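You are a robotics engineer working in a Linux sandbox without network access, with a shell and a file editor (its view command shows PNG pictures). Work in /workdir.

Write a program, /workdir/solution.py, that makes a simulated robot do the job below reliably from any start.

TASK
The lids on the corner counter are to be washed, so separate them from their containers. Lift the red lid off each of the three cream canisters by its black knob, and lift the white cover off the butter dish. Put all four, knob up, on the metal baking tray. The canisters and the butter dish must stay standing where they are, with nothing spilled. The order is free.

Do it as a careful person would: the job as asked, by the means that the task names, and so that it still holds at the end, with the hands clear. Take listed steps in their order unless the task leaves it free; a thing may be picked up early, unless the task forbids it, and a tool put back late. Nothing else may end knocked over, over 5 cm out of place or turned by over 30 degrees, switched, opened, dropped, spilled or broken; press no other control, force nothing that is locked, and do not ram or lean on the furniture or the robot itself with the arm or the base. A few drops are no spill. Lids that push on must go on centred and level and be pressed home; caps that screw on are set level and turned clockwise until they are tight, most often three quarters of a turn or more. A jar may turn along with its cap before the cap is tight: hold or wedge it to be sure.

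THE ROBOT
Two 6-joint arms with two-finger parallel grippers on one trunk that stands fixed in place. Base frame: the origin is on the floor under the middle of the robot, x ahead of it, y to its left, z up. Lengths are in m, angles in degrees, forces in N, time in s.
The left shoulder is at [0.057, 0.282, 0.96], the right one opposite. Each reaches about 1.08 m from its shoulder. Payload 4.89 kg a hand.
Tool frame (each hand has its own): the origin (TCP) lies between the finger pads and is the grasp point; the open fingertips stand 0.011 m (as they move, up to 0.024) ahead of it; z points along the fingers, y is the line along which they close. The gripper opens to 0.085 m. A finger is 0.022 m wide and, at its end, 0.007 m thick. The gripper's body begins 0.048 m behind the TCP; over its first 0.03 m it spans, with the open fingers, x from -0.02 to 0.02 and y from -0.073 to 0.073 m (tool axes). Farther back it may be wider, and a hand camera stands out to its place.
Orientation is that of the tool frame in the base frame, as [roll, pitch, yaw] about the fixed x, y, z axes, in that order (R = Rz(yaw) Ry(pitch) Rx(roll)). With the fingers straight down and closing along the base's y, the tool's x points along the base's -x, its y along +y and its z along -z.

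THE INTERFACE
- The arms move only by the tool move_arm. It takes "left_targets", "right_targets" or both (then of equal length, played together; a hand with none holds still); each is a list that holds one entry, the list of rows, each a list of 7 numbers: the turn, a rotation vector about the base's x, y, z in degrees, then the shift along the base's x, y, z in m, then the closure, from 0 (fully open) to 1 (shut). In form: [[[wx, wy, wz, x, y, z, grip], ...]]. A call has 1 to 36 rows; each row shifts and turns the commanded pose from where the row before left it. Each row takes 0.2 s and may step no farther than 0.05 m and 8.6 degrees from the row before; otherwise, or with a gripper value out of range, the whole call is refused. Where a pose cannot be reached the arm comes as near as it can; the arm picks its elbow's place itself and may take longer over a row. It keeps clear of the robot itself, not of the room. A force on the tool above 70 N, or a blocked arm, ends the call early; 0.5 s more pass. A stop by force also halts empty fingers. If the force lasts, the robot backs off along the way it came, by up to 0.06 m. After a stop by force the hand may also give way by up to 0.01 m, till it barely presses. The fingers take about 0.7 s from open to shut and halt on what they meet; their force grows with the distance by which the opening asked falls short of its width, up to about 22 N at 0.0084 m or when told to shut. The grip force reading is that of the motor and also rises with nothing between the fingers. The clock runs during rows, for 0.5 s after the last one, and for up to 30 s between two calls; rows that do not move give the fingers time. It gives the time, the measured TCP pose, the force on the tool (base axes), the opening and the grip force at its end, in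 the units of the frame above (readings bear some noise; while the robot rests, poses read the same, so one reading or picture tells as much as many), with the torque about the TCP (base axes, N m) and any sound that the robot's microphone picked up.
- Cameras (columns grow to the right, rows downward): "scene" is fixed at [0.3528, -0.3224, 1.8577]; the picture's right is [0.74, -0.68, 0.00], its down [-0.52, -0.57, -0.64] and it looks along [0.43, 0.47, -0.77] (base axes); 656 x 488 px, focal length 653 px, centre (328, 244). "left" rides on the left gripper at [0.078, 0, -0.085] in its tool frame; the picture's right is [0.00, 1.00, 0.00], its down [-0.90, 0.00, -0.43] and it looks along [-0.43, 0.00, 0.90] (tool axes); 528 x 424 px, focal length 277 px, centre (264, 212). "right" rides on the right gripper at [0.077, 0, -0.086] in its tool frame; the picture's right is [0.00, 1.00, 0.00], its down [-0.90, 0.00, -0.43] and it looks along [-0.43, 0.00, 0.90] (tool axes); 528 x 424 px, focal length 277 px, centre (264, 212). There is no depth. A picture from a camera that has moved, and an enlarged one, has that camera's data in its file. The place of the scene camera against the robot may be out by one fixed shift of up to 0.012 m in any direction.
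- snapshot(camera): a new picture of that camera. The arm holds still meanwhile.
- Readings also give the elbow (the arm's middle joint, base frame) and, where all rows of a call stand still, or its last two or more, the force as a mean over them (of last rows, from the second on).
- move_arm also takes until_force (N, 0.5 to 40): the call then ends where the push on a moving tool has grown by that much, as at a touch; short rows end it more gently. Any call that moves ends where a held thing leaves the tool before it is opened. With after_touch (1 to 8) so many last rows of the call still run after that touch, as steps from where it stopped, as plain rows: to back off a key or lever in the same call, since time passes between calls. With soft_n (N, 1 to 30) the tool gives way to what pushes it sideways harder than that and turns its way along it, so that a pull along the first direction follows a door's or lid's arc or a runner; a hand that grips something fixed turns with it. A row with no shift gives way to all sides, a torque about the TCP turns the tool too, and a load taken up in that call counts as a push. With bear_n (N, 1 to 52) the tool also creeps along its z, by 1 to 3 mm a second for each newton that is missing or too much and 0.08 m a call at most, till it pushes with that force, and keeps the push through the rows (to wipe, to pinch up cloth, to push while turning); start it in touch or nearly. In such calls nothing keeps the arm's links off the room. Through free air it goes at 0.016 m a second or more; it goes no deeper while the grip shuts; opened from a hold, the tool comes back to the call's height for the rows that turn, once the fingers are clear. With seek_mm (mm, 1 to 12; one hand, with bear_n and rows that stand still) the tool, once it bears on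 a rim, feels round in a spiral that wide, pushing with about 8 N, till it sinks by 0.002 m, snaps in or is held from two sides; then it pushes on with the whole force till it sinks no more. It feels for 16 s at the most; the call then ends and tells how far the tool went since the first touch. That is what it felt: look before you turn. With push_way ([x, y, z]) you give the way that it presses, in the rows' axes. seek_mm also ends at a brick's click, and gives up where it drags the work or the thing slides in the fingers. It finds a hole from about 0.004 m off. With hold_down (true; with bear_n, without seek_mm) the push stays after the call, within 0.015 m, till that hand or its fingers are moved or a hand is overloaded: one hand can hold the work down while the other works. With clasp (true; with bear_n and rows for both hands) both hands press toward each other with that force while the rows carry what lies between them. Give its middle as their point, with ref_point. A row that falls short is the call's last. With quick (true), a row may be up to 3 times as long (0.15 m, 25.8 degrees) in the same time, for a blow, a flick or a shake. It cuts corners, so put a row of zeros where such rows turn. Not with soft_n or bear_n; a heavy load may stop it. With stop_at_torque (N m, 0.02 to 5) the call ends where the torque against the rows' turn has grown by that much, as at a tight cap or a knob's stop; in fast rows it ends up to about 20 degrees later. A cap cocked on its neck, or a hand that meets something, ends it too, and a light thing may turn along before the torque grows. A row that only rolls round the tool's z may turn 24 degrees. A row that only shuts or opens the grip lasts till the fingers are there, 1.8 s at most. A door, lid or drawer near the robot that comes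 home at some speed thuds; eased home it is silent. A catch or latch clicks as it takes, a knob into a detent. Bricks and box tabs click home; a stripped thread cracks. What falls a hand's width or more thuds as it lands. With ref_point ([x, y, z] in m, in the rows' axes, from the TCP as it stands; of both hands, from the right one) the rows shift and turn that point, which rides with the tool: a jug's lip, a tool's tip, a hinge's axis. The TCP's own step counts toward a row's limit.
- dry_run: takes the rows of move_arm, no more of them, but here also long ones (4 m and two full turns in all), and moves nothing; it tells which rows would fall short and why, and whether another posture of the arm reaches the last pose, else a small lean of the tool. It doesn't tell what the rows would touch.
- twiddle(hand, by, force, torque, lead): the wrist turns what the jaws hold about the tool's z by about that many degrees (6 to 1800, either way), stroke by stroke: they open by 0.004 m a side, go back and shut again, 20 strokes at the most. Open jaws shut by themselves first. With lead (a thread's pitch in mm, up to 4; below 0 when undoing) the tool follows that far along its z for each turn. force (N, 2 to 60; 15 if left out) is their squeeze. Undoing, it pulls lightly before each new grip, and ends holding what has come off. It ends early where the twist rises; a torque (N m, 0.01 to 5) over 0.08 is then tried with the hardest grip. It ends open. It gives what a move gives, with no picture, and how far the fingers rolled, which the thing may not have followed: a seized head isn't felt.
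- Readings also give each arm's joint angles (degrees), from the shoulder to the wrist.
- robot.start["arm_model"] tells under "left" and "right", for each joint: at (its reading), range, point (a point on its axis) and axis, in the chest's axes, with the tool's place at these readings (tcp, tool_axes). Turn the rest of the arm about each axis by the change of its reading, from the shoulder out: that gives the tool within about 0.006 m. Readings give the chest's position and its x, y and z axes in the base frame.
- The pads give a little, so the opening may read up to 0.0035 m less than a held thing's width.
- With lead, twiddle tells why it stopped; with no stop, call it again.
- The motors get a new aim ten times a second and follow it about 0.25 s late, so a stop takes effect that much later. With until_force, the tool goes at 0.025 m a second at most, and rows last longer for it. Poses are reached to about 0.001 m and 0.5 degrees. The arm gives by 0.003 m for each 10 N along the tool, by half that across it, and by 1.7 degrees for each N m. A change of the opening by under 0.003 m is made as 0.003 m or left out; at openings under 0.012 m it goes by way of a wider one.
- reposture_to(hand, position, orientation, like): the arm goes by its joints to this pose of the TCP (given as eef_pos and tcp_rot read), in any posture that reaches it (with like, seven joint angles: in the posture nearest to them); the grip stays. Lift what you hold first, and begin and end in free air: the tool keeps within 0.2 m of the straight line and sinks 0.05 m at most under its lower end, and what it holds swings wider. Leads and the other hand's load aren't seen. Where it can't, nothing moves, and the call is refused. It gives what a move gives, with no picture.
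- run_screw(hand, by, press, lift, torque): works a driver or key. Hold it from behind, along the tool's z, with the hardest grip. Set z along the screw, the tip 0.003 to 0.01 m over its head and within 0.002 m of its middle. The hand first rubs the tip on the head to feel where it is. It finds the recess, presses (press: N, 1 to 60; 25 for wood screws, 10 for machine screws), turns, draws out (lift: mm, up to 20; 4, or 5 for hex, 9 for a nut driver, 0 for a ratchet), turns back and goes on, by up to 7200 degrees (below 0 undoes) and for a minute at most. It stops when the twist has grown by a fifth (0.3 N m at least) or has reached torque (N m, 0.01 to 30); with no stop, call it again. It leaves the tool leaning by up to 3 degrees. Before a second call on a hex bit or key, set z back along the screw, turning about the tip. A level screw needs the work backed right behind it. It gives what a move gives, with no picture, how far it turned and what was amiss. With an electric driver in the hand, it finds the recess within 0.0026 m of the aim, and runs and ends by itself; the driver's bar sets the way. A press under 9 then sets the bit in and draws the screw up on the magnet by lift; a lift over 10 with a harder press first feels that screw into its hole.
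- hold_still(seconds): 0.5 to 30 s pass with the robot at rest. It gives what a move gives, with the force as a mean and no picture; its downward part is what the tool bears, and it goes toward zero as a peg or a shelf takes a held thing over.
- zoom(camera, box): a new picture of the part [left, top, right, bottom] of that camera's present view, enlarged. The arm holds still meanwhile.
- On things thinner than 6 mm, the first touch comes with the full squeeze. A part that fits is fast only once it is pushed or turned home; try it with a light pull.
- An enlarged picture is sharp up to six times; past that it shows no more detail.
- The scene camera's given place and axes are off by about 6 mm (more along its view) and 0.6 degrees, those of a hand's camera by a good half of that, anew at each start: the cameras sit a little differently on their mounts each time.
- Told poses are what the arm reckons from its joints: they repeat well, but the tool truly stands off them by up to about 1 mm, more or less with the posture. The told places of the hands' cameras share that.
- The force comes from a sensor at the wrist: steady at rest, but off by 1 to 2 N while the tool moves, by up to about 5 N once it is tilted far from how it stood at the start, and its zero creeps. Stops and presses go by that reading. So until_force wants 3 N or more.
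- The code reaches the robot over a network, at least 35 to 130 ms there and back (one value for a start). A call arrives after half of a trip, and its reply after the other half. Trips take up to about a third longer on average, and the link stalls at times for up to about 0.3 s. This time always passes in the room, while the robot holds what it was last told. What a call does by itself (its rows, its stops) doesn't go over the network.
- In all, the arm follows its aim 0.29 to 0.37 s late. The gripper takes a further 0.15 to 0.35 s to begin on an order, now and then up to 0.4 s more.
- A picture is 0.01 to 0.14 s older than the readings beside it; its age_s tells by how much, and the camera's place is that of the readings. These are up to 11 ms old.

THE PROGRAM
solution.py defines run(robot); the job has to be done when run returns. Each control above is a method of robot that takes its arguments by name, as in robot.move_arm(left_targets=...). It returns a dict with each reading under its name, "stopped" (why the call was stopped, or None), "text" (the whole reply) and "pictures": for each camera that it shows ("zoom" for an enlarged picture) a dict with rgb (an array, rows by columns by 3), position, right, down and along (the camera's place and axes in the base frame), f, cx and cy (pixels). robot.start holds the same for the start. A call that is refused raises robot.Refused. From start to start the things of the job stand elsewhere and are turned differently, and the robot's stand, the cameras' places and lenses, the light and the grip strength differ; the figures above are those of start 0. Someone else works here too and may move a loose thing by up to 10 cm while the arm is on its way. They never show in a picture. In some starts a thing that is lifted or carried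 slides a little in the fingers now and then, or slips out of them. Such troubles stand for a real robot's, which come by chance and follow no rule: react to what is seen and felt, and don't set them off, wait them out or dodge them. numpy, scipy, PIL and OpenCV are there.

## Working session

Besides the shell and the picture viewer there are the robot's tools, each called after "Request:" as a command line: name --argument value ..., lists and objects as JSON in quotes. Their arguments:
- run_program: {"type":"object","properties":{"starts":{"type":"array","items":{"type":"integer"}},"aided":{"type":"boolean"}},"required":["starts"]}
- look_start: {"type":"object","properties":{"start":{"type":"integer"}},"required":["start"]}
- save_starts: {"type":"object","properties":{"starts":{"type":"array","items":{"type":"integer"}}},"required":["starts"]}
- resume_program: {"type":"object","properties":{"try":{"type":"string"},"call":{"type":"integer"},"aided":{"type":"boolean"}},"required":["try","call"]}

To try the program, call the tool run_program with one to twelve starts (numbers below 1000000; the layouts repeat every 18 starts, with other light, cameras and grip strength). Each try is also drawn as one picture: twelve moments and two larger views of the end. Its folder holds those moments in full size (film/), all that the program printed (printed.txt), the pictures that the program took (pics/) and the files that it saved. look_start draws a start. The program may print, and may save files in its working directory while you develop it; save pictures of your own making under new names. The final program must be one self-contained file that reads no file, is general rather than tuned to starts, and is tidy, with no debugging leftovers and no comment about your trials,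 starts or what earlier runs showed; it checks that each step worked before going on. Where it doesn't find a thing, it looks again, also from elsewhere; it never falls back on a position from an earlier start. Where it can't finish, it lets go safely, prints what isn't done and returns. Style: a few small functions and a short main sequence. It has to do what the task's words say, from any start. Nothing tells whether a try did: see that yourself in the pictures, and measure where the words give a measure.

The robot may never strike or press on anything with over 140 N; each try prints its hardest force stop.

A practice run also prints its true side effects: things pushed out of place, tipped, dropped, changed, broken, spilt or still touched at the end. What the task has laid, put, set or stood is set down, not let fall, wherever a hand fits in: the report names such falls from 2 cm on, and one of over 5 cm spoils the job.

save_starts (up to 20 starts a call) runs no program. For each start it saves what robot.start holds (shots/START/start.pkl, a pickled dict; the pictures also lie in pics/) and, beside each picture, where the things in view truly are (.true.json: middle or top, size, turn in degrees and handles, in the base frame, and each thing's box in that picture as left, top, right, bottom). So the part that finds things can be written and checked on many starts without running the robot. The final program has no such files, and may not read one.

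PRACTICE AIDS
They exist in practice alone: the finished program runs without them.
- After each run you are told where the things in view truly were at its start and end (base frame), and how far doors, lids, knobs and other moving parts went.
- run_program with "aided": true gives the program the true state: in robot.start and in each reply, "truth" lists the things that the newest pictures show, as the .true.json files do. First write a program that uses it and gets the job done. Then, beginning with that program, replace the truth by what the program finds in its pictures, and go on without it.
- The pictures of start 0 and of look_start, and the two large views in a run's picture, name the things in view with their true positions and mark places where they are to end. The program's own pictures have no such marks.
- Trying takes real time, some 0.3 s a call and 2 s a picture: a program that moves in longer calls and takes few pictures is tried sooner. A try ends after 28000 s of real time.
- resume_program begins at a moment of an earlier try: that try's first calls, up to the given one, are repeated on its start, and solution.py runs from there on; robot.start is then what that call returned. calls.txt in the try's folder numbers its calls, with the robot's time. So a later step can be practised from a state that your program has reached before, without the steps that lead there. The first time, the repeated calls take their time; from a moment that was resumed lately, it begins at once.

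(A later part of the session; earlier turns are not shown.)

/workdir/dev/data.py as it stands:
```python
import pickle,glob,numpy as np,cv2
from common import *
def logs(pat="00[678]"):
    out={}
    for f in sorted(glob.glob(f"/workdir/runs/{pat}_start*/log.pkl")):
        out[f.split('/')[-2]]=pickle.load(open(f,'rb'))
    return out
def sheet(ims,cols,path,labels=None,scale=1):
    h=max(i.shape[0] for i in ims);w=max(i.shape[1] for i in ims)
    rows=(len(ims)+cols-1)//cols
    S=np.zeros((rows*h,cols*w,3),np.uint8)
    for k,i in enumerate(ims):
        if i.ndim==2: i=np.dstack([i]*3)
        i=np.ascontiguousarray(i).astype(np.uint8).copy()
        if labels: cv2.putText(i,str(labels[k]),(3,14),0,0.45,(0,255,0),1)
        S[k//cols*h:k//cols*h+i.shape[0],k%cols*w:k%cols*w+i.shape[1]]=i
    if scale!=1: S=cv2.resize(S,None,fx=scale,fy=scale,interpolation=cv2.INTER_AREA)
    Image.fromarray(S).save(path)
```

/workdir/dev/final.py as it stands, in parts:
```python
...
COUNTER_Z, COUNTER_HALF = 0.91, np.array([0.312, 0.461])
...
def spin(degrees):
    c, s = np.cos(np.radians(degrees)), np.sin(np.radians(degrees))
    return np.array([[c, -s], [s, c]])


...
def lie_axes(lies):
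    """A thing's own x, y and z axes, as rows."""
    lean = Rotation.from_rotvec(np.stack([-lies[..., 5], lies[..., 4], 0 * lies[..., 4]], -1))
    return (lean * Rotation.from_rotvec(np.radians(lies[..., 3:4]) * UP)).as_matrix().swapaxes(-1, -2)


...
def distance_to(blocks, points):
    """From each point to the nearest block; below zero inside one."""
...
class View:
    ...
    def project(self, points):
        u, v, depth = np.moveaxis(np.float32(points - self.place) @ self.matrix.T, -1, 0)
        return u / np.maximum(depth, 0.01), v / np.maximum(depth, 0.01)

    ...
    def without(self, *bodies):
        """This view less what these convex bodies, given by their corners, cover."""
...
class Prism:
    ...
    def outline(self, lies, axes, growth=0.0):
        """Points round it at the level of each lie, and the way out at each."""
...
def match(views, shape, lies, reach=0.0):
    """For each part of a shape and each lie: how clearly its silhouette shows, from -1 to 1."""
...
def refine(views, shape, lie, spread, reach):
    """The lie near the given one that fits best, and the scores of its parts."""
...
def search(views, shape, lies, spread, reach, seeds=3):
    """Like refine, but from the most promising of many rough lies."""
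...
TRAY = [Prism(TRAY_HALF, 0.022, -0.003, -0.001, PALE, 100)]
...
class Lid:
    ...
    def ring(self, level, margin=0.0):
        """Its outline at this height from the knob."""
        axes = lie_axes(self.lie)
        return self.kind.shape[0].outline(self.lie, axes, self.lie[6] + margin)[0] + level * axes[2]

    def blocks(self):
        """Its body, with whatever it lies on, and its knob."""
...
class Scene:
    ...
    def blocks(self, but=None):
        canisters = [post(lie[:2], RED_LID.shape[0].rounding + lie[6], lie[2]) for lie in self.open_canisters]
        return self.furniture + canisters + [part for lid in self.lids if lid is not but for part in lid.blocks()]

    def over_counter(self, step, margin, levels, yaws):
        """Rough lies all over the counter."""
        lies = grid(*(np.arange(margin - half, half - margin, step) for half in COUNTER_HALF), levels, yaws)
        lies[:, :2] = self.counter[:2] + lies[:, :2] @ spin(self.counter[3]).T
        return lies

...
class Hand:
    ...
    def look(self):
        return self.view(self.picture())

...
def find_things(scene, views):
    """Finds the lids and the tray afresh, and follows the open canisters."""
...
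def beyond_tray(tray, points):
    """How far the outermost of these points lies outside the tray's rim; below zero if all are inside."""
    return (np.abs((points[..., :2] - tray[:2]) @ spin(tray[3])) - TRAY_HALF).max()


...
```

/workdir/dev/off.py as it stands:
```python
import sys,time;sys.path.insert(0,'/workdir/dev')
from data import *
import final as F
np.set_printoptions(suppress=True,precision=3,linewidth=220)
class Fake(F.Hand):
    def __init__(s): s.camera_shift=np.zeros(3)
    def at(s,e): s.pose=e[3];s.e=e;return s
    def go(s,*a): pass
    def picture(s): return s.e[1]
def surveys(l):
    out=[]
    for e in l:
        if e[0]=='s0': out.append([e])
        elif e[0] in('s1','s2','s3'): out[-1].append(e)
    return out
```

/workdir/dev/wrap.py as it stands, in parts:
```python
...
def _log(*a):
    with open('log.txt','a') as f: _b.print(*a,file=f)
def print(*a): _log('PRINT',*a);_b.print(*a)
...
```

View /workdir/runs/012_start55/film.png

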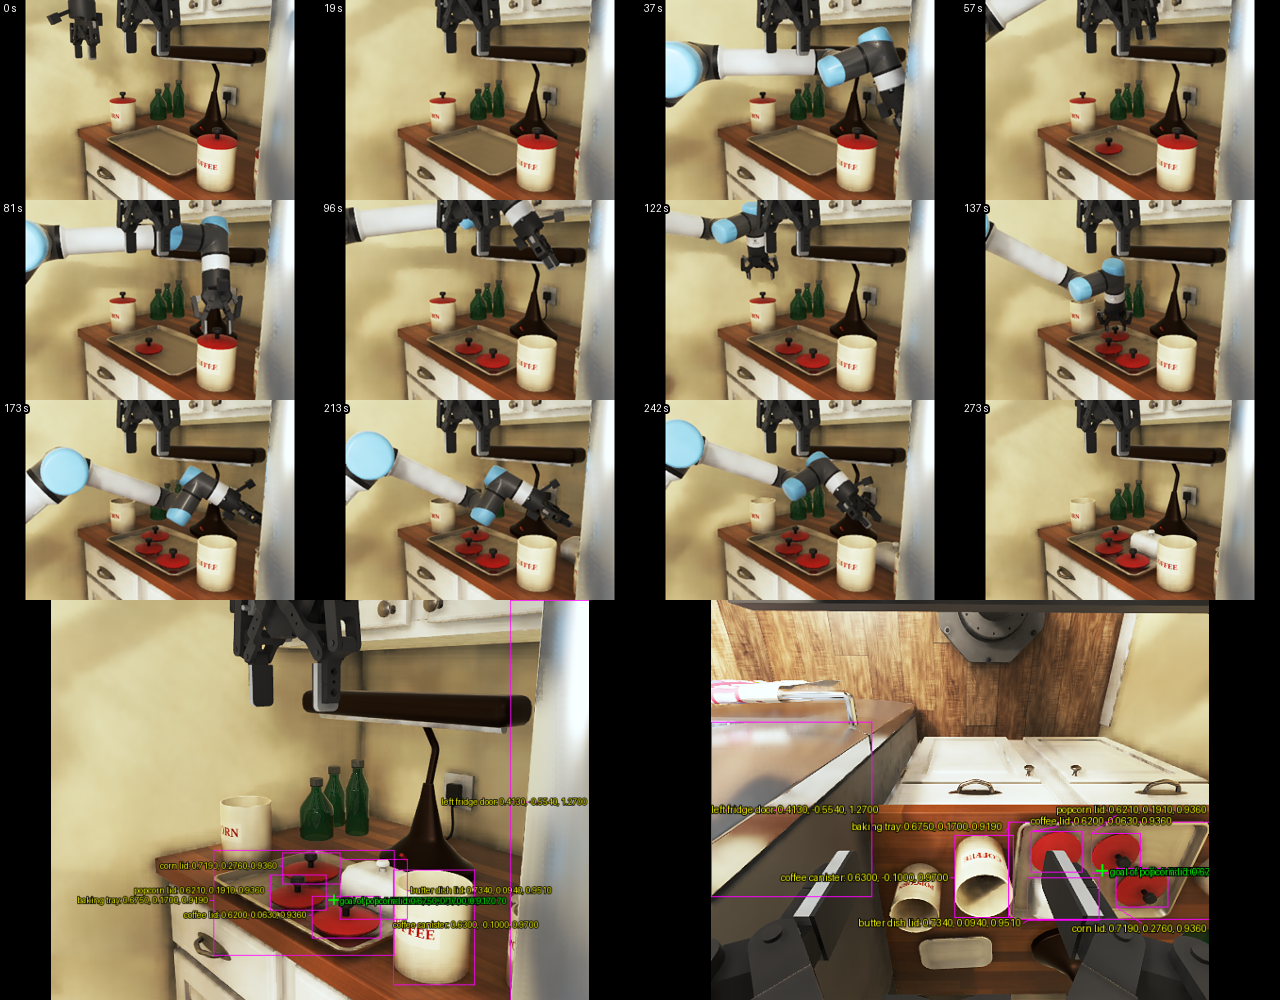

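```bash
cd /workdir/dev && cat > stress2.py <<'EOF'

# stress options: the belief is off, as if a thing had been moved after the survey
_rng=np.random.default_rng();_N=dict(n=0,tray=int(_rng.integers(4)),lid=int(_rng.integers(4)))
_tr=transfer
def transfer(hand,scene,lid,spot):
    n=_N['n'];_N['n']+=1
    if n==_N['tray']:
        d=np.array([_rng.uniform(-.06,-.03) if scene.tray[0]>.65 else _rng.uniform(.03,.07),_rng.uniform(-.02,.03)])
        for l in scene.lids:
            if l is not lid and beyond_tray(scene.tray,l.lie)<0: l.lie[:2]+=d
        scene.tray[:2]+=d;spot=spot+d;_log('  TRAY BELIEF OFF',d)
    elif n==_N['lid'] or n==_N['tray']+2:
        for _ in range(500):
            d=spin(_rng.uniform(0,360))@(_rng.uniform(.02,.1),0);l=Lid(lid.kind,lid.lie.copy());l.lie[:2]+=d
            r=l.ring(0);r[:,2]=0.95
            loc=(r[:,:2]-scene.counter[:2])
            if distance_to(scene.blocks(but=lid),r).min()>.005 and np.all(np.abs(loc)<COUNTER_HALF) and min(beyond_tray(scene.tray,p) for p in r)>0:
                lid.lie=l.lie;_log('  LID BELIEF OFF',d);break
    _tr(hand,scene,lid,spot)
EOF
cat final.py wrap.py stress2.py > ../solution.py
```

```text
(no output)
```

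Request:
run_program --starts '[42,43,57,90,44,59]' --aided true

```text
start 42: the program ran to its end; ended at 328 s after 126 calls; force stops 0; side effects: none; picture: runs/013_start42/film.png
truly, at the start (base frame, m): corn lid middle [0.68, 0.5, 1.056], turned 90.0 degrees; baking tray middle [0.675, 0.22, 0.919], turned -90.0 degrees; butter dish lid middle [0.941, -0.1, 0.954], turned -86.0 degrees; coffee lid middle [0.63, -0.05, 1.046], turned 90.0 degrees; popcorn lid middle [0.7, -0.18, 1.026], turned 90.0 degrees; corn canister middle [0.68, 0.5, 0.975], turned -90.0 degrees; left fridge door middle [0.413, -0.504, 1.27], turned to 0.0 degrees (shut 0.0, open 110.0); coffee canister middle [0.63, -0.05, 0.97], turned -90.0 degrees; desk lamp middle [0.925, 0.255, 1.091], turned -90.0 degrees
truly, at the end (base frame, m): corn lid middle [0.723, 0.322, 0.936], turned 90.0 degrees; baking tray middle [0.675, 0.22, 0.919], turned -90.0 degrees; butter dish lid middle [0.739, 0.14, 0.951], turned -91.0 degrees; coffee lid middle [0.624, 0.108, 0.936], turned 90.0 degrees; popcorn lid middle [0.622, 0.239, 0.936], turned 90.0 degrees; left fridge door middle [0.413, -0.504, 1.27], turned to 0.0 degrees (shut 0.0, open 110.0)
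truly, parts that move: left fridge door turns from 0 (shut) to 110 (open) degrees: 0 at the start, 0 to 0 on the way, 0 at the end; desk lamp switch turns from 0 (shut) to 50 (open) degrees: -0 at the start, -0 to -0 on the way, -0 at the end; corner right drawer slides from 0 (shut) to 345 (open) mm: 0 at the start, 0 to 0 on the way, 0 at the end; corner left drawer slides from 0 (shut) to 345 (open) mm: 0 at the start, 0 to 0 on the way, 0 at the end
Looking again: the red lid is not where it was seen
Looking again: the white cover is not where it was seen
All four lids lie on the tray, knob up.

start 43: the program ran to its end; ended at 307 s after 120 calls; force stops 0; side effects: none; picture: runs/013_start43/film.png
truly, at the start (base frame, m): corn lid middle [0.68, 0.5, 1.056], turned 90.0 degrees; baking tray middle [0.675, 0.22, 0.919], turned -90.0 degrees; butter dish lid middle [0.941, -0.1, 0.954], turned -86.0 degrees; coffee lid middle [0.63, -0.05, 1.046], turned 90.0 degrees; popcorn lid middle [0.7, -0.18, 1.026], turned 90.0 degrees; corn canister middle [0.68, 0.5, 0.975], turned -90.0 degrees; left fridge door middle [0.413, -0.504, 1.27], turned to 0.0 degrees (shut 0.0, open 110.0); desk lamp middle [0.925, 0.255, 1.091], turned -90.0 degrees; coffee canister middle [0.63, -0.05, 0.97], turned -90.0 degrees; desk lamp switch middle [0.865, 0.21, 0.948], turned to -0.0 degrees (shut 0.0, open 50.0)
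truly, at the end (base frame, m): corn lid middle [0.721, 0.32, 0.936], turned 90.0 degrees; baking tray middle [0.675, 0.22, 0.919], turned -90.0 degrees; butter dish lid middle [0.735, 0.139, 0.951], turned -91.0 degrees; coffee lid middle [0.619, 0.11, 0.936], turned 87.0 degrees; popcorn lid middle [0.619, 0.239, 0.936], turned 95.0 degrees; left fridge door middle [0.413, -0.504, 1.27], turned to 0.0 degrees (shut 0.0, open 110.0); coffee canister middle [0.63, -0.05, 0.97], turned -90.0 degrees
truly, parts that move: left fridge door turns from 0 (shut) to 110 (open) degrees: 0 at the start, 0 to 0 on the way, 0 at the end; desk lamp switch turns from 0 (shut) to 50 (open) degrees: -0 at the start, -0 to -0 on the way, -0 at the end; corner right drawer slides from 0 (shut) to 345 (open) mm: 0 at the start, 0 to 0 on the way, 0 at the end; corner left drawer slides from 0 (shut) to 345 (open) mm: 0 at the start, 0 to 0 on the way, 0 at the end
Looking again: the red lid is not where it was seen
All four lids lie on the tray, knob up.

start 57: the program ran to its end; ended at 302 s after 117 calls; force stops 0; side effects: none; picture: runs/013_start57/film.png
truly, at the start (base frame, m): corn lid middle [0.68, 0.45, 1.056], turned 90.0 degrees; baking tray middle [0.675, 0.17, 0.919], turned -90.0 degrees; butter dish lid middle [0.941, -0.15, 0.954], turned -86.0 degrees; coffee lid middle [0.63, -0.1, 1.046], turned 90.0 degrees; popcorn lid middle [0.7, -0.23, 1.026], turned 90.0 degrees; coffee canister middle [0.63, -0.1, 0.97], turned -90.0 degrees; corn canister middle [0.68, 0.45, 0.975], turned -90.0 degrees; left fridge door middle [0.413, -0.554, 1.27], turned to 0.0 degrees (shut 0.0, open 110.0); popcorn canister middle [0.7, -0.23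, 0.96], turned -90.0 degrees
truly, at the end (base frame, m): corn lid middle [0.723, 0.274, 0.936], turned 87.0 degrees; baking tray middle [0.675, 0.17, 0.919], turned -90.0 degrees; butter dish lid middle [0.742, 0.095, 0.951], turned -90.0 degrees; coffee lid middle [0.625, 0.06, 0.936], turned 106.0 degrees; popcorn lid middle [0.625, 0.189, 0.936], turned 90.0 degrees; coffee canister middle [0.632, -0.099, 0.97], turned -90.0 degrees; left fridge door middle [0.413, -0.554, 1.27], turned to 0.0 degrees (shut 0.0, open 110.0); popcorn canister middle [0.701, -0.23, 0.96], turned -90.0 degrees
truly, parts that move: left fridge door turns from 0 (shut) to 110 (open) degrees: 0 at the start, 0 to 0 on the way, 0 at the end; desk lamp switch turns from 0 (shut) to 50 (open) degrees: -0 at the start, -0 to -0 on the way, -0 at the end; corner right drawer slides from 0 (shut) to 345 (open) mm: 0 at the start, 0 to 0 on the way, 0 at the end; corner left drawer slides from 0 (shut) to 345 (open) mm: 0 at the start, 0 to 0 on the way, 0 at the end
Looking again: the red lid is not where it was seen
All four lids lie on the tray, knob up.

start 90: the program ran to its end; ended at 449 s after 152 calls; force stops 0; side effects: coffee lid on the floor; coffee lid was dropped, not set down; picture: runs/013_start90/film.png
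truly, at the start (base frame, m): corn lid middle [0.68, 0.5, 1.056], turned 90.0 degrees; baking tray middle [0.625, 0.231, 0.919], turned -91.0 degrees; butter dish lid middle [0.941, -0.1, 0.954], turned -86.0 degrees; coffee lid middle [0.63, -0.05, 1.046], turned 90.0 degrees; popcorn lid middle [0.7, -0.18, 1.026], turned 90.0 degrees; left fridge door middle [0.413, -0.504, 1.27], turned to 0.0 degrees (shut 0.0, open 110.0)
truly, at the end (base frame, m): corn lid middle [0.671, 0.336, 0.936], turned 90.0 degrees; baking tray middle [0.625, 0.231, 0.919], turned -91.0 degrees; butter dish lid middle [0.683, 0.157, 0.951], turned -91.0 degrees; coffee lid middle [0.52, 0.275, 0.024], turned 58.0 degrees; popcorn lid middle [0.569, 0.25, 0.936], turned 90.0 degrees; desk lamp middle [0.925, 0.255, 1.091], turned -90.0 degrees; desk lamp switch middle [0.865, 0.21, 0.948], turned to -0.0 degrees (shut 0.0, open 50.0); coffee canister middle [0.63, -0.05, 0.97], turned -90.0 degrees; corn canister middle [0.681, 0.5, 0.975], turned -90.0 degrees; left fridge door middle [0.413, -0.504, 1.27], turned to 0.0 degrees (shut 0.0, open 110.0); popcorn canister middle [0.7, -0.18, 0.96], turned -90.0 degrees
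truly, parts that move: left fridge door turns from 0 (shut) to 110 (open) degrees: 0 at the start, 0 to 0 on the way, 0 at the end; desk lamp switch turns from 0 (shut) to 50 (open) degrees: -0 at the start, -0 to -0 on the way, -0 at the end; corner right drawer slides from 0 (shut) to 345 (open) mm: 0 at the start, 0 to 0 on the way, 0 at the end; corner left drawer slides from 0 (shut) to 345 (open) mm: 0 at the start, 0 to 0 on the way, 0 at the end
Looking again: no room for the hand at the red lid
Not done: a red lid was not found knob up

start 44: the program ran to its end; ended at 296 s after 116 calls; force stops 0; side effects: none; picture: runs/013_start44/film.png
truly, at the start (base frame, m): corn lid middle [0.68, 0.5, 1.056], turned 90.0 degrees; baking tray middle [0.675, 0.22, 0.919], turned -90.0 degrees; butter dish lid middle [0.941, -0.1, 0.954], turned -86.0 degrees; coffee lid middle [0.63, -0.05, 1.046], turned 90.0 degrees; popcorn lid middle [0.7, -0.18, 1.026], turned 90.0 degrees; corn canister middle [0.68, 0.5, 0.975], turned -90.0 degrees; left fridge door middle [0.413, -0.504, 1.27], turned to 0.0 degrees (shut 0.0, open 110.0)
truly, at the end (base frame, m): corn lid middle [0.719, 0.326, 0.936], turned 91.0 degrees; baking tray middle [0.675, 0.22, 0.919], turned -90.0 degrees; butter dish lid middle [0.737, 0.145, 0.951], turned -91.0 degrees; coffee lid middle [0.625, 0.112, 0.936], turned 90.0 degrees; popcorn lid middle [0.621, 0.24, 0.936], turned 90.0 degrees; left fridge door middle [0.413, -0.504, 1.27], turned to 0.0 degrees (shut 0.0, open 110.0)
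truly, parts that move: left fridge door turns from 0 (shut) to 110 (open) degrees: 0 at the start, 0 to 0 on the way, 0 at the end; desk lamp switch turns from 0 (shut) to 50 (open) degrees: -0 at the start, -0 to -0 on the way, -0 at the end; corner right drawer slides from 0 (shut) to 345 (open) mm: 0 at the start, 0 to 0 on the way, 0 at the end; corner left drawer slides from 0 (shut) to 345 (open) mm: 0 at the start, 0 to 0 on the way, 0 at the end
Looking again: the white cover is not where it was seen
All four lids lie on the tray, knob up.

start 59: the program ran to its end; ended at 305 s after 116 calls; force stops 0; side effects: none; picture: runs/013_start59/film.png
truly, at the start (base frame, m): corn lid middle [0.68, 0.45, 1.056], turned 90.0 degrees; baking tray middle [0.675, 0.17, 0.919], turned -90.0 degrees; butter dish lid middle [0.941, -0.15, 0.954], turned -86.0 degrees; coffee lid middle [0.63, -0.1, 1.046], turned 90.0 degrees; popcorn lid middle [0.7, -0.23, 1.026], turned 90.0 degrees; coffee canister middle [0.63, -0.1, 0.97], turned -90.0 degrees; left fridge door middle [0.413, -0.554, 1.27], turned to 0.0 degrees (shut 0.0, open 110.0); popcorn canister middle [0.7, -0.23, 0.96], turned -90.0 degrees
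truly, at the end (base frame, m): corn lid middle [0.717, 0.277, 0.936], turned 90.0 degrees; baking tray middle [0.675, 0.17, 0.919], turned -90.0 degrees; butter dish lid middle [0.732, 0.097, 0.951], turned -90.0 degrees; coffee lid middle [0.621, 0.064, 0.936], turned 90.0 degrees; popcorn lid middle [0.617, 0.189, 0.936], turned 90.0 degrees; coffee canister middle [0.63, -0.1, 0.97], turned -90.0 degrees; left fridge door middle [0.413, -0.554, 1.27], turned to 0.0 degrees (shut 0.0, open 110.0); popcorn canister middle [0.7, -0.23, 0.96], turned -90.0 degrees
truly, parts that move: left fridge door turns from 0 (shut) to 110 (open) degrees: 0 at the start, 0 to 0 on the way, 0 at the end; desk lamp switch turns from 0 (shut) to 50 (open) degrees: -0 at the start, -0 to -0 on the way, -0 at the end; corner right drawer slides from 0 (shut) to 345 (open) mm: 0 at the start, 0 to 0 on the way, 0 at the end; corner left drawer slides from 0 (shut) to 345 (open) mm: 0 at the start, 0 to 0 on the way, 0 at the end
Looking again: the white cover is not where it was seen
All four lids lie on the tray, knob up.
```

```bash
cd /workdir/runs && cut -c1-190 013_start90/log.txt | head -40; for s in 42 43 57 44 59; do echo == $s; grep -A6 "TRAY BELIEF" 013_start$s/log.txt | cut -c1-120 | grep -v CLOSE; done
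```

```text
FIND 4 cof [-1 -1 -7] lean 1/0|cor [-1  2 -2] lean 2/0|pop [ 0 -6 -7] lean 3/0|but [ 3 -4 -7] lean 2/0 tray None []
FIND 5 cof [-1 -1 -6] lean 2/0|cor [-1  2 -2] lean 2/0|pop [ 0 -6 -7] lean 3/0|but [ 3 -4 -8] lean 3/0 tray [-2.  0.] []
  TRAY BELIEF OFF [0.065 0.018]
  CLOSE pop [-1 -2 -1] lean 1/0 [0.729 0.71 ]
  CLOSE pop [-1 -2  1] lean 0/0 [0.824 0.8  ]
  TAKE [  0.698  -0.179   1.051 295.     30.   ] PUT [  0.632   0.273   0.96  295.     30.286]
   t 48.3 [0.6981, -0.1794, 1.0509] F [0.7, 1.4, 0.3] w 0.0552 5 None None
   t 59.0 [0.6329, 0.2731, 0.9612] F [0.9, 1.1, 0.5] w 0.0269 3 stopped in row 12 (left hand): the force on the tool changed by as muc None
  DOWN 1.4 mm, w 0.0269
FIND 4 pop [-2  3  0] lean 1/0|cof [-2 -1 -7] lean 2/0|cor [-2  1  0] lean 2/0|but [ 2 -3 -7] lean 1/0 tray None [array([ 0.699, -0.182])]
FIND 5 pop [-2  2 -2] lean 1/0|cof [-1 -1 -4] lean 1/0|cor [-2  1  0] lean 2/0|but [ 2 -3 -7] lean 2/0 tray [-2.  0.] [array([ 0.699, -0.182])]
  CLOSE pop [ 1 -2 -2] lean 0/0 [0.738 0.721]
  CLOSE pop [ 1 -2 -1] lean 0/0 [0.831 0.804]
  TAKE [ 0.633  0.27   0.959 15.    20.   ] PUT [ 0.567  0.251  0.96  15.    19.944]
   t 113.4 [0.6329, 0.2687, 0.9581] F [-0.4, 0.1, 0.0] w 0.0552 5 None None
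   t 120.8 [0.5673, 0.2498, 0.9577] F [-0.3, -0.1, 0.3] w 0.0271 3 stopped in row 14 (left hand): the force on the tool changed by as muc None
  DOWN -2.1 mm, w 0.0271
FIND 4 pop [-2  2  0] lean 0/0|cof [-1 -1 -7] lean 0/0|cor [-1  0  0] lean 2/0|but [ 3 -4 -7] lean 2/0 tray None [array([ 0.699, -0.182])]
FIND 5 pop [-2  2 -2] lean 0/0|cof [-1 -1 -7] lean 2/0|cor [-1  0  0] lean 2/0|but [ 2 -4 -5] lean 1/0 tray [-2.  1.] [array([ 0.699, -0.182])]
  LID BELIEF OFF [-0.037  0.025]
  CLOSE cof [-2  0  3] lean 1/0 [0.726 0.709]
PRINT Looking again: no room for the hand at the red lid
FIND 4 pop [-2  3 -1] lean 1/0|cof [-1 -1 -7] lean 1/0|cor [-1  0  0] lean 2/0|but [ 4 -4 -8] lean 2/0 tray [-6.  4.] [array([ 0.699, -0.182])]
  CLOSE cof [-1 -2 -6] lean 1/0 [0.723 0.726]
  CLOSE cof [-1 -2 -5] lean 1/0 [0.812 0.814]
  TAKE [  0.628  -0.05    1.065 315.     20.   ] PUT [  0.564   0.129   0.96  315.     19.717]
   t 206.8 [0.6302, -0.0521, 1.0658] F [0.5, 0.6, 0.4] w 0.0552 5 None None
   t 215.2 [0.5669, 0.1277, 0.9561] F [0.5, 0.6, 0.2] w 0.0269 3 stopped in row 15 (left hand): the force on the tool changed by as muc None
  DOWN -3.7 mm, w 0.0269
FIND 4 cof [-1  3 -2] lean 1/0|pop [-2  2 -1] lean 1/0|cor [ 0  2 -3] lean 2/0|but [ 3 -5 -9] lean 3/0 tray None [array([ 0.699, -0.182]), array([ 0.629, -0.052])]
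FIND 5 pop [-2  1 -3] lean 1/0|cof [-2  1 -3] lean 1/0|cor [ 0  2 -3] lean 2/0|but [ 3 -5 -8] lean 3/0 tray [-2. -0.] [array([ 0.699, -0.182]), array([ 0.629, -0.052])]
  CLOSE cor [ 2 -1 -4] lean 0/0 [0.724 0.723]
  CLOSE cor [ 2 -2 -4] lean 1/0 [0.804 0.773]
  TAKE [ 0.681  0.497  1.076 55.    20.   ] PUT [ 0.668  0.334  0.96  55.    19.29 ]
   t 267.4 [0.6794, 0.4961, 1.0755] F [-1.1, -0.2, 0.1] w 0.0552 5 None None
   t 276.1 [0.6684, 0.3327, 0.9558] F [-1.1, -0.4, 0.3] w 0.0271 3 stopped in row 15 (left hand): the force on the tool changed by as muc None
  DOWN -4.0 mm, w 0.0271
FIND 4 cor [-2  2  1] lean 1/0|cof [-1  2 -2] lean 1/0|pop [-2  2  0] lean 1/0|but [ 3 -4 -7] lean 1/0 tray None [array([ 0.699, -0.182]), array([ 0.629, -0.052]), array([0.682, 0.498])]
FIND 5 cof [-2  1 -4] lean 2/0|cor [-2  2 -2] lean 0/0|pop [-2  2 -2] lean 0/0|but [ 3 -4 -7] lean 1/0 tray [-2.  2.] [array([ 0.699, -0.182]), array([ 0.629, -0.052]), array([0.682, 0.498])
  CLOSE but [-1 -2  0] lean 0/0 [0.72  0.656]
== 42
  TRAY BELIEF OFF [-0.031 -0.005]
  TAKE [ 0.677  0.499  1.077 50.    25.   ] PUT [ 0.689  0.316  0.96  50.    26.161]
   t 157.6 [0.6764, 0.4989, 1.0771] F [-0.6, 0.6, -0.3] w 0.0552 5 None None
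   t 166.1 [0.689, 0.3169, 0.957] F [-1.1, 0.5, -0.7] w 0.0267 3 stopped in row 14 (left hand): the force on the tool ch
  DOWN -2.9 mm, w 0.0267
== 43
  TRAY BELIEF OFF [-0.046 -0.   ]
  TAKE [  0.7    -0.178   1.049 305.     20.   ] PUT [  0.574   0.238   0.96  305.     20.693]
   t 74.4 [0.6998, -0.1779, 1.048] F [0.7, 0.1, 1.0] w 0.0552 5 None None
   t 84.6 [0.5735, 0.2374, 0.9738] F [0.6, -0.1, 0.8] w 0.0269 3 stopped in row 8 (left hand): the force on the tool cha
   t 85.8 [0.5734, 0.2374, 0.9734] F [0.4, 0.0, 1.0] w 0.0269 6 stopped in row 3 (left hand): the force on the tool chan
== 57
  TRAY BELIEF OFF [-0.045  0.029]
  TAKE [  0.63   -0.097   1.065 310.     20.   ] PUT [  0.582   0.092   0.96  310.     20.439]
   t 88.4 [0.6299, -0.0949, 1.0634] F [-0.2, -0.6, -0.9] w 0.0552 5 None None
   t 96.6 [0.5821, 0.0935, 0.9708] F [0.3, -0.4, -1.6] w 0.0272 3 stopped in row 9 (left hand): the force on the tool ch
   t 97.8 [0.5822, 0.0931, 0.9703] F [-0.1, -0.2, -2.0] w 0.0272 6 stopped in row 3 (left hand): the force on the tool c
== 44
  TRAY BELIEF OFF [-0.057  0.017]
  TAKE [ 0.677  0.498  1.077 45.    25.   ] PUT [ 0.659  0.342  0.96  45.    25.802]
   t 132.4 [0.678, 0.4956, 1.0777] F [0.5, -0.9, 0.0] w 0.0552 5 None None
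   t 140.9 [0.6597, 0.3402, 0.9594] F [0.6, -0.9, -0.4] w 0.0267 3 stopped in row 14 (left hand): the force on the tool 
  DOWN -0.5 mm, w 0.0267
== 59
  TRAY BELIEF OFF [-0.049 -0.004]
  TAKE [ 0.68   0.45   1.078 60.    25.   ] PUT [ 0.667  0.271  0.96  60.    25.575]
   t 134.9 [0.6804, 0.4503, 1.0779] F [0.6, -0.4, 0.5] w 0.0552 5 None None
   t 143.1 [0.6672, 0.2709, 0.9683] F [0.4, -0.6, 0.0] w 0.0268 3 stopped in row 10 (left hand): the force on the tool c
   t 144.7 [0.6678, 0.2712, 0.9632] F [0.5, -0.2, 1.3] w 0.0268 6 stopped in row 5 (left hand): the force on the tool ch
```

View /workdir/runs/013_start90/film.png

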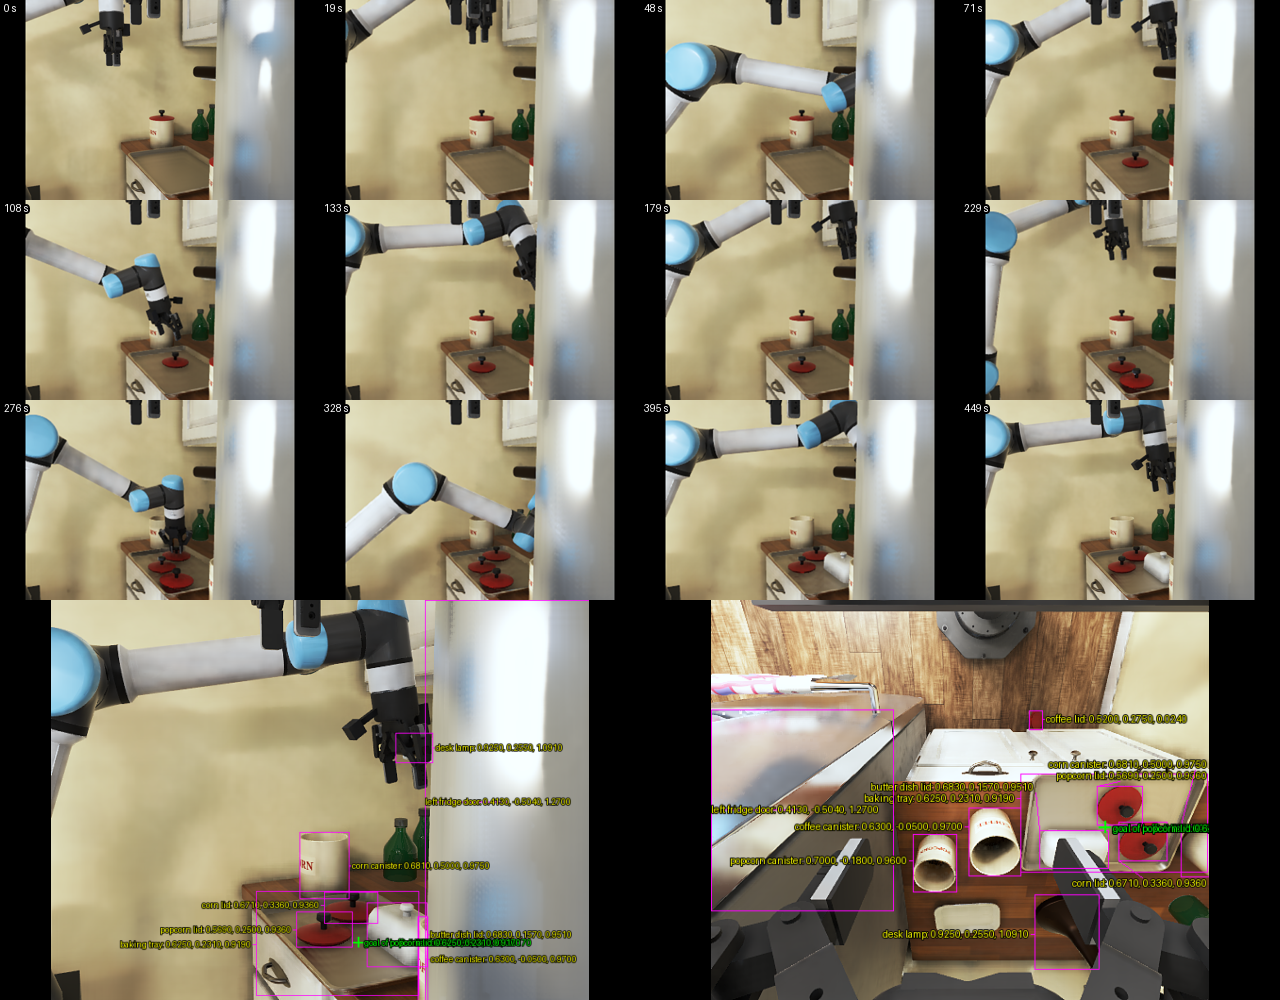

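```bash
cd /workdir/runs && cut -c1-230 013_start90/log.txt | tail -n +39; awk '$2>300' 013_start90/calls.txt | head -40 | tr '\n' ';'; ls 013_start90/film 013_start90/pics | head -150 | tr '\n' ' '
```

```text
FIND 5 cof [-2  1 -4] lean 2/0|cor [-2  2 -2] lean 0/0|pop [-2  2 -2] lean 0/0|but [ 3 -4 -7] lean 1/0 tray [-2.  2.] [array([ 0.699, -0.182]), array([ 0.629, -0.052]), array([0.682, 0.498])]
  CLOSE but [-1 -2  0] lean 0/0 [0.72  0.656]
  CLOSE but [-1 -2  0] lean 0/0 [0.806 0.733]
  TAKE [  0.931  -0.092   0.995 315.     60.   ] PUT [  0.674   0.168   0.993 310.343  60.246]
   t 333.1 [0.9308, -0.0919, 0.9949] F [0.6, 1.8, -0.4] w 0.0552 5 None None
   t 342.8 [0.6737, 0.167, 0.9929] F [0.5, 2.0, -2.6] w 0.0232 3 stopped in row 13 (left hand): the force on the tool changed by as muc None
  DOWN -0.2 mm, w 0.0232
FIND 4 cor [-2  2  0] lean 1/0|cof [-2  3 -3] lean 1/0|pop [-2  3 -1] lean 0/0|but [-3  2 -3] lean 2/0 tray [-61.  64.] [array([ 0.699, -0.182]), array([ 0.629, -0.052]), array([0.682, 0.498])]
  CLOSE cof [-1  1  0] lean 1/0 [0.74  0.726]
  CLOSE cof [-1  0  0] lean 1/0 [0.837 0.819]
  TAKE [  0.567   0.129   0.96  175.     20.   ] PUT [  0.455   0.242   0.96  175.     19.114]
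   t 378.6 [0.5678, 0.1287, 0.9604] F [0.0, 0.4, 0.4] w 0.0552 5 None None
   t 384.9 [0.4557, 0.2412, 0.974] F [-0.3, 0.6, -0.1] w 0.0269 3 stopped in row 8 (left hand): the force on the tool changed by as much None
   t 386.9 [0.4547, 0.2417, 0.9587] F [0.2, 0.4, -0.7] w 0.0265 6 stopped in row 8 (left hand): the force on the tool changed by as much None
  DOWN -1.1 mm, w 0.0265
   t 388.4 [0.4558, 0.2413, 0.9587] F [0.0, 0.6, -0.1] w 0.0547 None None thud, thud
FIND 4 cor [-2  2  1] lean 1/0|pop [-2  2 -1] lean 1/0|but [-3  2 -2] lean 2/0 tray [-2.  4.] [array([ 0.699, -0.182]), array([ 0.629, -0.052]), array([0.682, 0.498])]
FIND 5 pop [-2  2 -3] lean 0/0|cor [-2  2 -2] lean 0/0|but [-2  1 -4] lean 1/0 tray [-2.  1.] [array([ 0.699, -0.182]), array([ 0.629, -0.052]), array([0.682, 0.498])]
FIND 6 pop [-2  2 -3] lean 0/0|cor [-1  1 -1] lean 0/0|but [-2  1 -4] lean 1/0 tray [-1.  1.] [array([ 0.699, -0.182]), array([ 0.629, -0.052]), array([0.682, 0.498])]
FIND 7 pop [-2  2 -3] lean 0/0|cor [-1  1 -1] lean 0/0|but [-2  1 -3] lean 1/0 tray [-1.  1.] [array([ 0.699, -0.182]), array([ 0.629, -0.052]), array([0.682, 0.498])]
PRINT Not done: a red lid was not found knob up
106 309.3 s move_arm;107 309.3 s snapshot;108 327.6 s move_arm;109 327.7 s snapshot;110 328.8 s move_arm;111 328.8 s snapshot;112 330.4 s move_arm;113 333.1 s move_arm;114 335.4 s move_arm;115 339.6 s move_arm;116 342.8 s move_arm;117 344.3 s move_arm;118 345.9 s move_arm;119 349.0 s move_arm;120 349.1 s snapshot;121 354.3 s move_arm;122 354.3 s snapshot;123 357.4 s move_arm;124 357.4 s snapshot;125 359.7 s move_arm;126 359.7 s snapshot;127 373.5 s move_arm;128 373.5 s snapshot;129 374.6 s move_arm;130 374.6 s snapshot;131 376.2 s move_arm;132 378.6 s move_arm;133 380.1 s move_arm;134 382.7 s move_arm;135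 384.9 s move_arm;136 386.9 s move_arm;137 388.4 s move_arm;138 389.8 s move_arm;139 394.6 s move_arm;140 394.6 s snapshot;141 399.9 s move_arm;142 399.9 s snapshot;143 403.0 s move_arm;144 403.1 s snapshot;145 405.3 s move_arm;013_start90/film: 00_0s.png 01_19s.png 02_48s.png 03_71s.png 04_108s.png 05_133s.png 06_179s.png 07_229s.png 08_276s.png 09_328s.png 10_395s.png 11_449s.png  013_start90/pics: 000_left.json 000_left.png 000_right.json 000_right.png 000_scene.json 000_scene.png 002_left.json 002_left.png 005_left.json 005_left.png 008_left.json 008_left.png 010_left.json 010_left.png 013_left.json 013_left.png 016_left.json 016_left.png 019_left.json 019_left.png 021_left.json 021_left.png 033_left.json 033_left.png 036_left.json 036_left.png 038_left.json 038_left.png 041_left.json 041_left.png 044_left.json 044_left.png 047_left.json 047_left.png 049_left.json 049_left.png 062_left.json 062_left.png 064_left.json 064_left.png 067_left.json 067_left.png 069_left.json 069_left.png 072_left.json 072_left.png 075_left.json 075_left.png 077_left.json 077_left.png 080_left.json 080_left.png 082_left.json 082_left.png 084_left.json 084_left.png 087_left.json 087_left.png 089_left.json 089_left.png 099_left.json 099_left.png 101_left.json 101_left.png 104_left.json 104_left.png 106_left.json 106_left.png 109_left.json 109_left.png 112_left.json 112_left.png 114_left.json 114_left.png 124_left.json 124_left.png 127_left.json 127_left.png 129_left.json 129_left.png 131_left.json 131_left.png 134_left.json 134_left.png 137_left.json 137_left.png 139_left.json 139_left.png 149_left.json 149_left.png 151_left.json 151_left.png 153_left.json 153_left.png 155_left.json 155_left.png 158_left.json 158_left.png 160_left.json 160_left.png 171_left.json 171_left.png 173_left.json 173_left.png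 175_left.json 175_left.png 177_left.json 177_left.png 180_left.json 180_left.png 182_left.json 182_left.png 185_left.json 185_left.png 
```

```bash
cd /workdir/dev && cat > wl.py <<'EOF'
from off import *
def finds(l):
    """yield (views entries, find entry) of a wrapper log"""
    P=[];out=[]
    for e in l:
        if e[0]=='p': P.append(e)
        else: out.append((P[-e[1]:],e))
    return out
def mk(e):
    h=Fake().at(e);h.camera_shift=e[5];return h.look()
def tray_truth(e):
    t=e[2]['baking tray'];return np.array([*t['centre'][:2],F.TRAY_RIM,t['yaw'],0,0,0])
def draw(e,lies,shape,cols=((0,255,0),(0,0,255),(255,0,255))):
    v=mk(e);im=e[1]['rgb'].copy()
    for lie,c in zip(lies,cols):
        p,_=shape[0].outline(lie,F.lie_axes(lie));u,w=v.project(p)
        for a,b in zip(u,w): cv2.circle(im,(int(a),int(b)),1,c,-1)
    return im
EOF
cat > t13.py <<'EOF'
from wl import *
l=logs('013')['013_start90'];fs=finds(l)
for P,f in fs:
    V=[mk(e) for e in P];sc=F.Scene(f[3],[]);tt=tray_truth(P[-1])
    F.find_things(sc,V)
    for lid in sc.lids: V=[v.without(lid.ring(lid.kind.shape[0].high,margin=.005)) for v in V]
    lies=sc.over_counter(0.02,0.06,[F.TRAY_RIM],np.arange(0,180,6))
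    a,s=F.search(V,F.TRAY,lies,(.01,.01,0,3,0,0,0),.02)
    b,s2=F.refine(V,F.TRAY,tt,(.01,.01,0,3,0,0,0),.005)
    print(len(P),a[:4]-tt[:4],s,'| true',b[:4]-tt[:4],s2,[F.match([v],F.TRAY,b[None])[0,0].round(2) for v in V],P[0][5])
    if np.linalg.norm(a[:2]-tt[:2])>.05 and s[0]>.55: sheet([draw(e,[b,a],F.TRAY) for e in P],2,'/tmp/a.png')
print(f[3])
EOF
python t13.py
```

```text
4 [ -0.006   0.004   0.    180.055] [0.525] | true [-0.001  0.003  0.     0.327] [0.547] [np.float64(-0.27), np.float64(0.63), np.float64(0.62), np.float64(0.4)] [ 0.005 -0.002 -0.005]
5 [ -0.002   0.      0.    180.246] [0.574] | true [-0.002  0.001  0.     0.341] [0.555] [np.float64(-0.14), np.float64(0.43), np.float64(0.61), np.float64(0.38), np.float64(0.56)] [ 0.005 -0.002 -0.005]
4 [ -0.006   0.003   0.    180.558] [0.544] | true [-0.001  0.003  0.     0.301] [0.559] [np.float64(-0.24), np.float64(0.63), np.float64(0.62), np.float64(0.42)] [ 0.005 -0.002 -0.005]
5 [ -0.002   0.      0.    180.377] [0.625] | true [-0.002  0.     0.     0.284] [0.589] [np.float64(0.08), np.float64(0.4), np.float64(0.59), np.float64(0.39), np.float64(0.58)] [ 0.005 -0.002 -0.005]
4 [ -0.006   0.003   0.    180.263] [0.546] | true [-0.001  0.003  0.     0.591] [0.55] [np.float64(-0.25), np.float64(0.63), np.float64(0.63), np.float64(0.41)] [ 0.005 -0.002 -0.005]
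5 [ -0.002   0.001   0.    180.648] [0.571] | true [-0.002  0.001  0.     0.401] [0.559] [np.float64(-0.18), np.float64(0.45), np.float64(0.62), np.float64(0.39), np.float64(0.56)] [ 0.005 -0.002 -0.005]
4 [ -0.006   0.004   0.    180.522] [0.568] | true [-0.006  0.004  0.     0.507] [0.565] [np.float64(-0.3), np.float64(0.41), np.float64(0.62), np.float64(0.6)] [ 0.005 -0.002 -0.005]
4 [ -0.001   0.003   0.    180.16 ] [0.546] | true [-0.001  0.003  0.     0.252] [0.546] [np.float64(-0.26), np.float64(0.63), np.float64(0.62), np.float64(0.41)] [ 0.005 -0.002 -0.005]
5 [ -0.002  -0.      0.    180.381] [0.595] | true [-0.002  0.001  0.     0.252] [0.566] [np.float64(-0.1), np.float64(0.42), np.float64(0.6), np.float64(0.4), np.float64(0.58)] [ 0.005 -0.002 -0.005]
4 [ -0.002   0.003   0.    180.09 ] [0.544] | true [-0.001  0.003  0.     0.13 ] [0.546] [np.float64(-0.28), np.float64(0.63), np.float64(0.63), np.float64(0.41)] [ 0.005 -0.002 -0.005]
5 [ -0.002   0.002   0.    180.623] [0.569] | true [-0.002  0.001  0.     0.522] [0.561] [np.float64(-0.22), np.float64(0.5), np.float64(0.61), np.float64(0.4), np.float64(0.55)] [ 0.005 -0.002 -0.005]
4 [-0.061  0.064  0.    90.366] [0.565] | true [-0.001  0.004  0.     0.66 ] [0.546] [np.float64(-0.22), np.float64(0.62), np.float64(0.61), np.float64(0.39)] [ 0.005 -0.002 -0.005]
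4 [ -0.002   0.004   0.    180.301] [0.555] | true [-0.001  0.005  0.     0.576] [0.557] [np.float64(-0.17), np.float64(0.62), np.float64(0.61), np.float64(0.4)] [ 0.005 -0.002 -0.005]
5 [ -0.002   0.001   0.    180.147] [0.567] | true [-0.001  0.001  0.     0.241] [0.556] [np.float64(-0.13), np.float64(0.41), np.float64(0.59), np.float64(0.4), np.float64(0.57)] [ 0.005 -0.002 -0.005]
6 [ -0.001   0.001   0.    179.984] [0.577] | true [-0.001  0.001  0.     0.048] [0.572] [np.float64(-0.11), np.float64(0.41), np.float64(0.59), np.float64(0.4), np.float64(0.55), np.float64(0.4)] [ 0.005 -0.002 -0.005]
7 [ -0.001   0.001   0.    180.02 ] [0.615] | true [-0.001  0.001  0.     0.063] [0.609] [np.float64(-0.17), np.float64(0.44), np.float64(0.6), np.float64(0.41), np.float64(0.51), np.float64(0.4), np.float64(0.59)] [ 0.005 -0.002 -0.005]
[0.837 0.183 0.91  0.028 0.    0.    0.   ]
```

View /tmp/a.png

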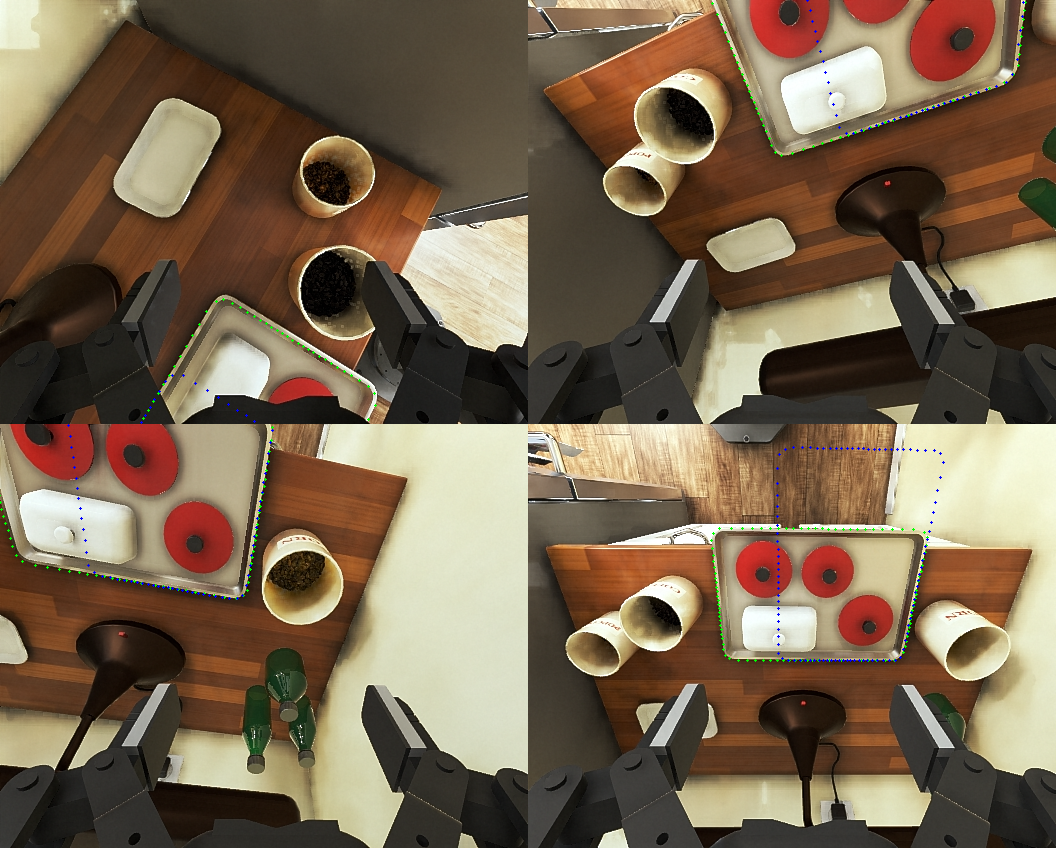

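```bash
cd /workdir/dev && nproc && free -g | head -2 && cat > allsv.py <<'EOF'
from wl import *
def all_surveys():
    FM=pickle.load(open('fmounts.pkl','rb'));out=[]
    for k,l in {**logs('007'),**logs('008'),**logs('009')}.items():
        for i,sv in enumerate(surveys(l)):
            if len(sv)<4: continue
            P=[(e[0],e[1],e[2],e[3],0,FM[k]) for e in sv[:4]]
            T={}
            for e in sv[:4]: T.update(e[2])
            y=T['coffee canister']['centre'][1] if 'coffee canister' in T else None
            out.append((k,i,P,T,np.array([.837,.184 if y>-.075 else .134,.91,0,0,0,0])))
    for k,l in logs('01[0-9]').items():
        for i,(P,f) in enumerate(finds(l)):
            if len(P)==4: out.append((k,i,P,P[-1][2],f[3]))
    return out
if __name__=='__main__':
    S=all_surveys();print(len(S),len({s[0] for s in S}))
    for s in S[::25]: print(s[0],s[1],s[4],[e[3].round(2).tolist() for e in s[2]])
EOF
python allsv.py
```

```text
2
               total        used        free      shared  buff/cache   available
Mem:               3           0           3           0           0           3
103 21
009_start19 0 [0.837 0.134 0.91  0.    0.    0.    0.   ] [[0.53, 0.12, 1.36, 180.0, 0.0], [0.65, -0.01, 1.3, 160.0, -14.8], [0.65, 0.29, 1.3, 199.87, -14.9], [0.72, -0.08, 1.23, 299.94, 34.8]]
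012_start39 1 [ 0.842  0.128  0.91  -0.02   0.     0.     0.   ] [[0.72, -0.08, 1.23, 299.86, 34.9], [0.66, 0.05, 1.31, 159.88, -10.2], [0.64, 0.39, 1.31, 190.0, -6.0], [0.53, 0.13, 1.36, 180.0, -0.2]]
012_start55 5 [ 0.835  0.13   0.91  -0.53   0.     0.     0.   ] [[0.71, -0.08, 1.23, 299.27, 35.0], [0.65, 0.05, 1.31, 159.67, -9.8], [0.64, 0.39, 1.31, 189.72, -5.7], [0.52, 0.13, 1.36, 179.7, 0.2]]
013_start44 1 [ 0.835  0.18   0.91  -0.056  0.     0.     0.   ] [[0.71, -0.03, 1.23, 300.06, 34.9], [0.66, 0.1, 1.31, 159.83, -10.0], [0.64, 0.44, 1.31, 190.09, -5.9], [0.53, 0.18, 1.36, 180.1, 0.1]]
013_start90 9 [0.837 0.183 0.91  0.028 0.    0.    0.   ] [[0.72, -0.03, 1.23, 300.23, 34.8], [0.66, 0.1, 1.31, 160.0, -9.9], [0.64, 0.44, 1.31, 190.07, -5.9], [0.53, 0.18, 1.36, 180.1, -0.1]]
```

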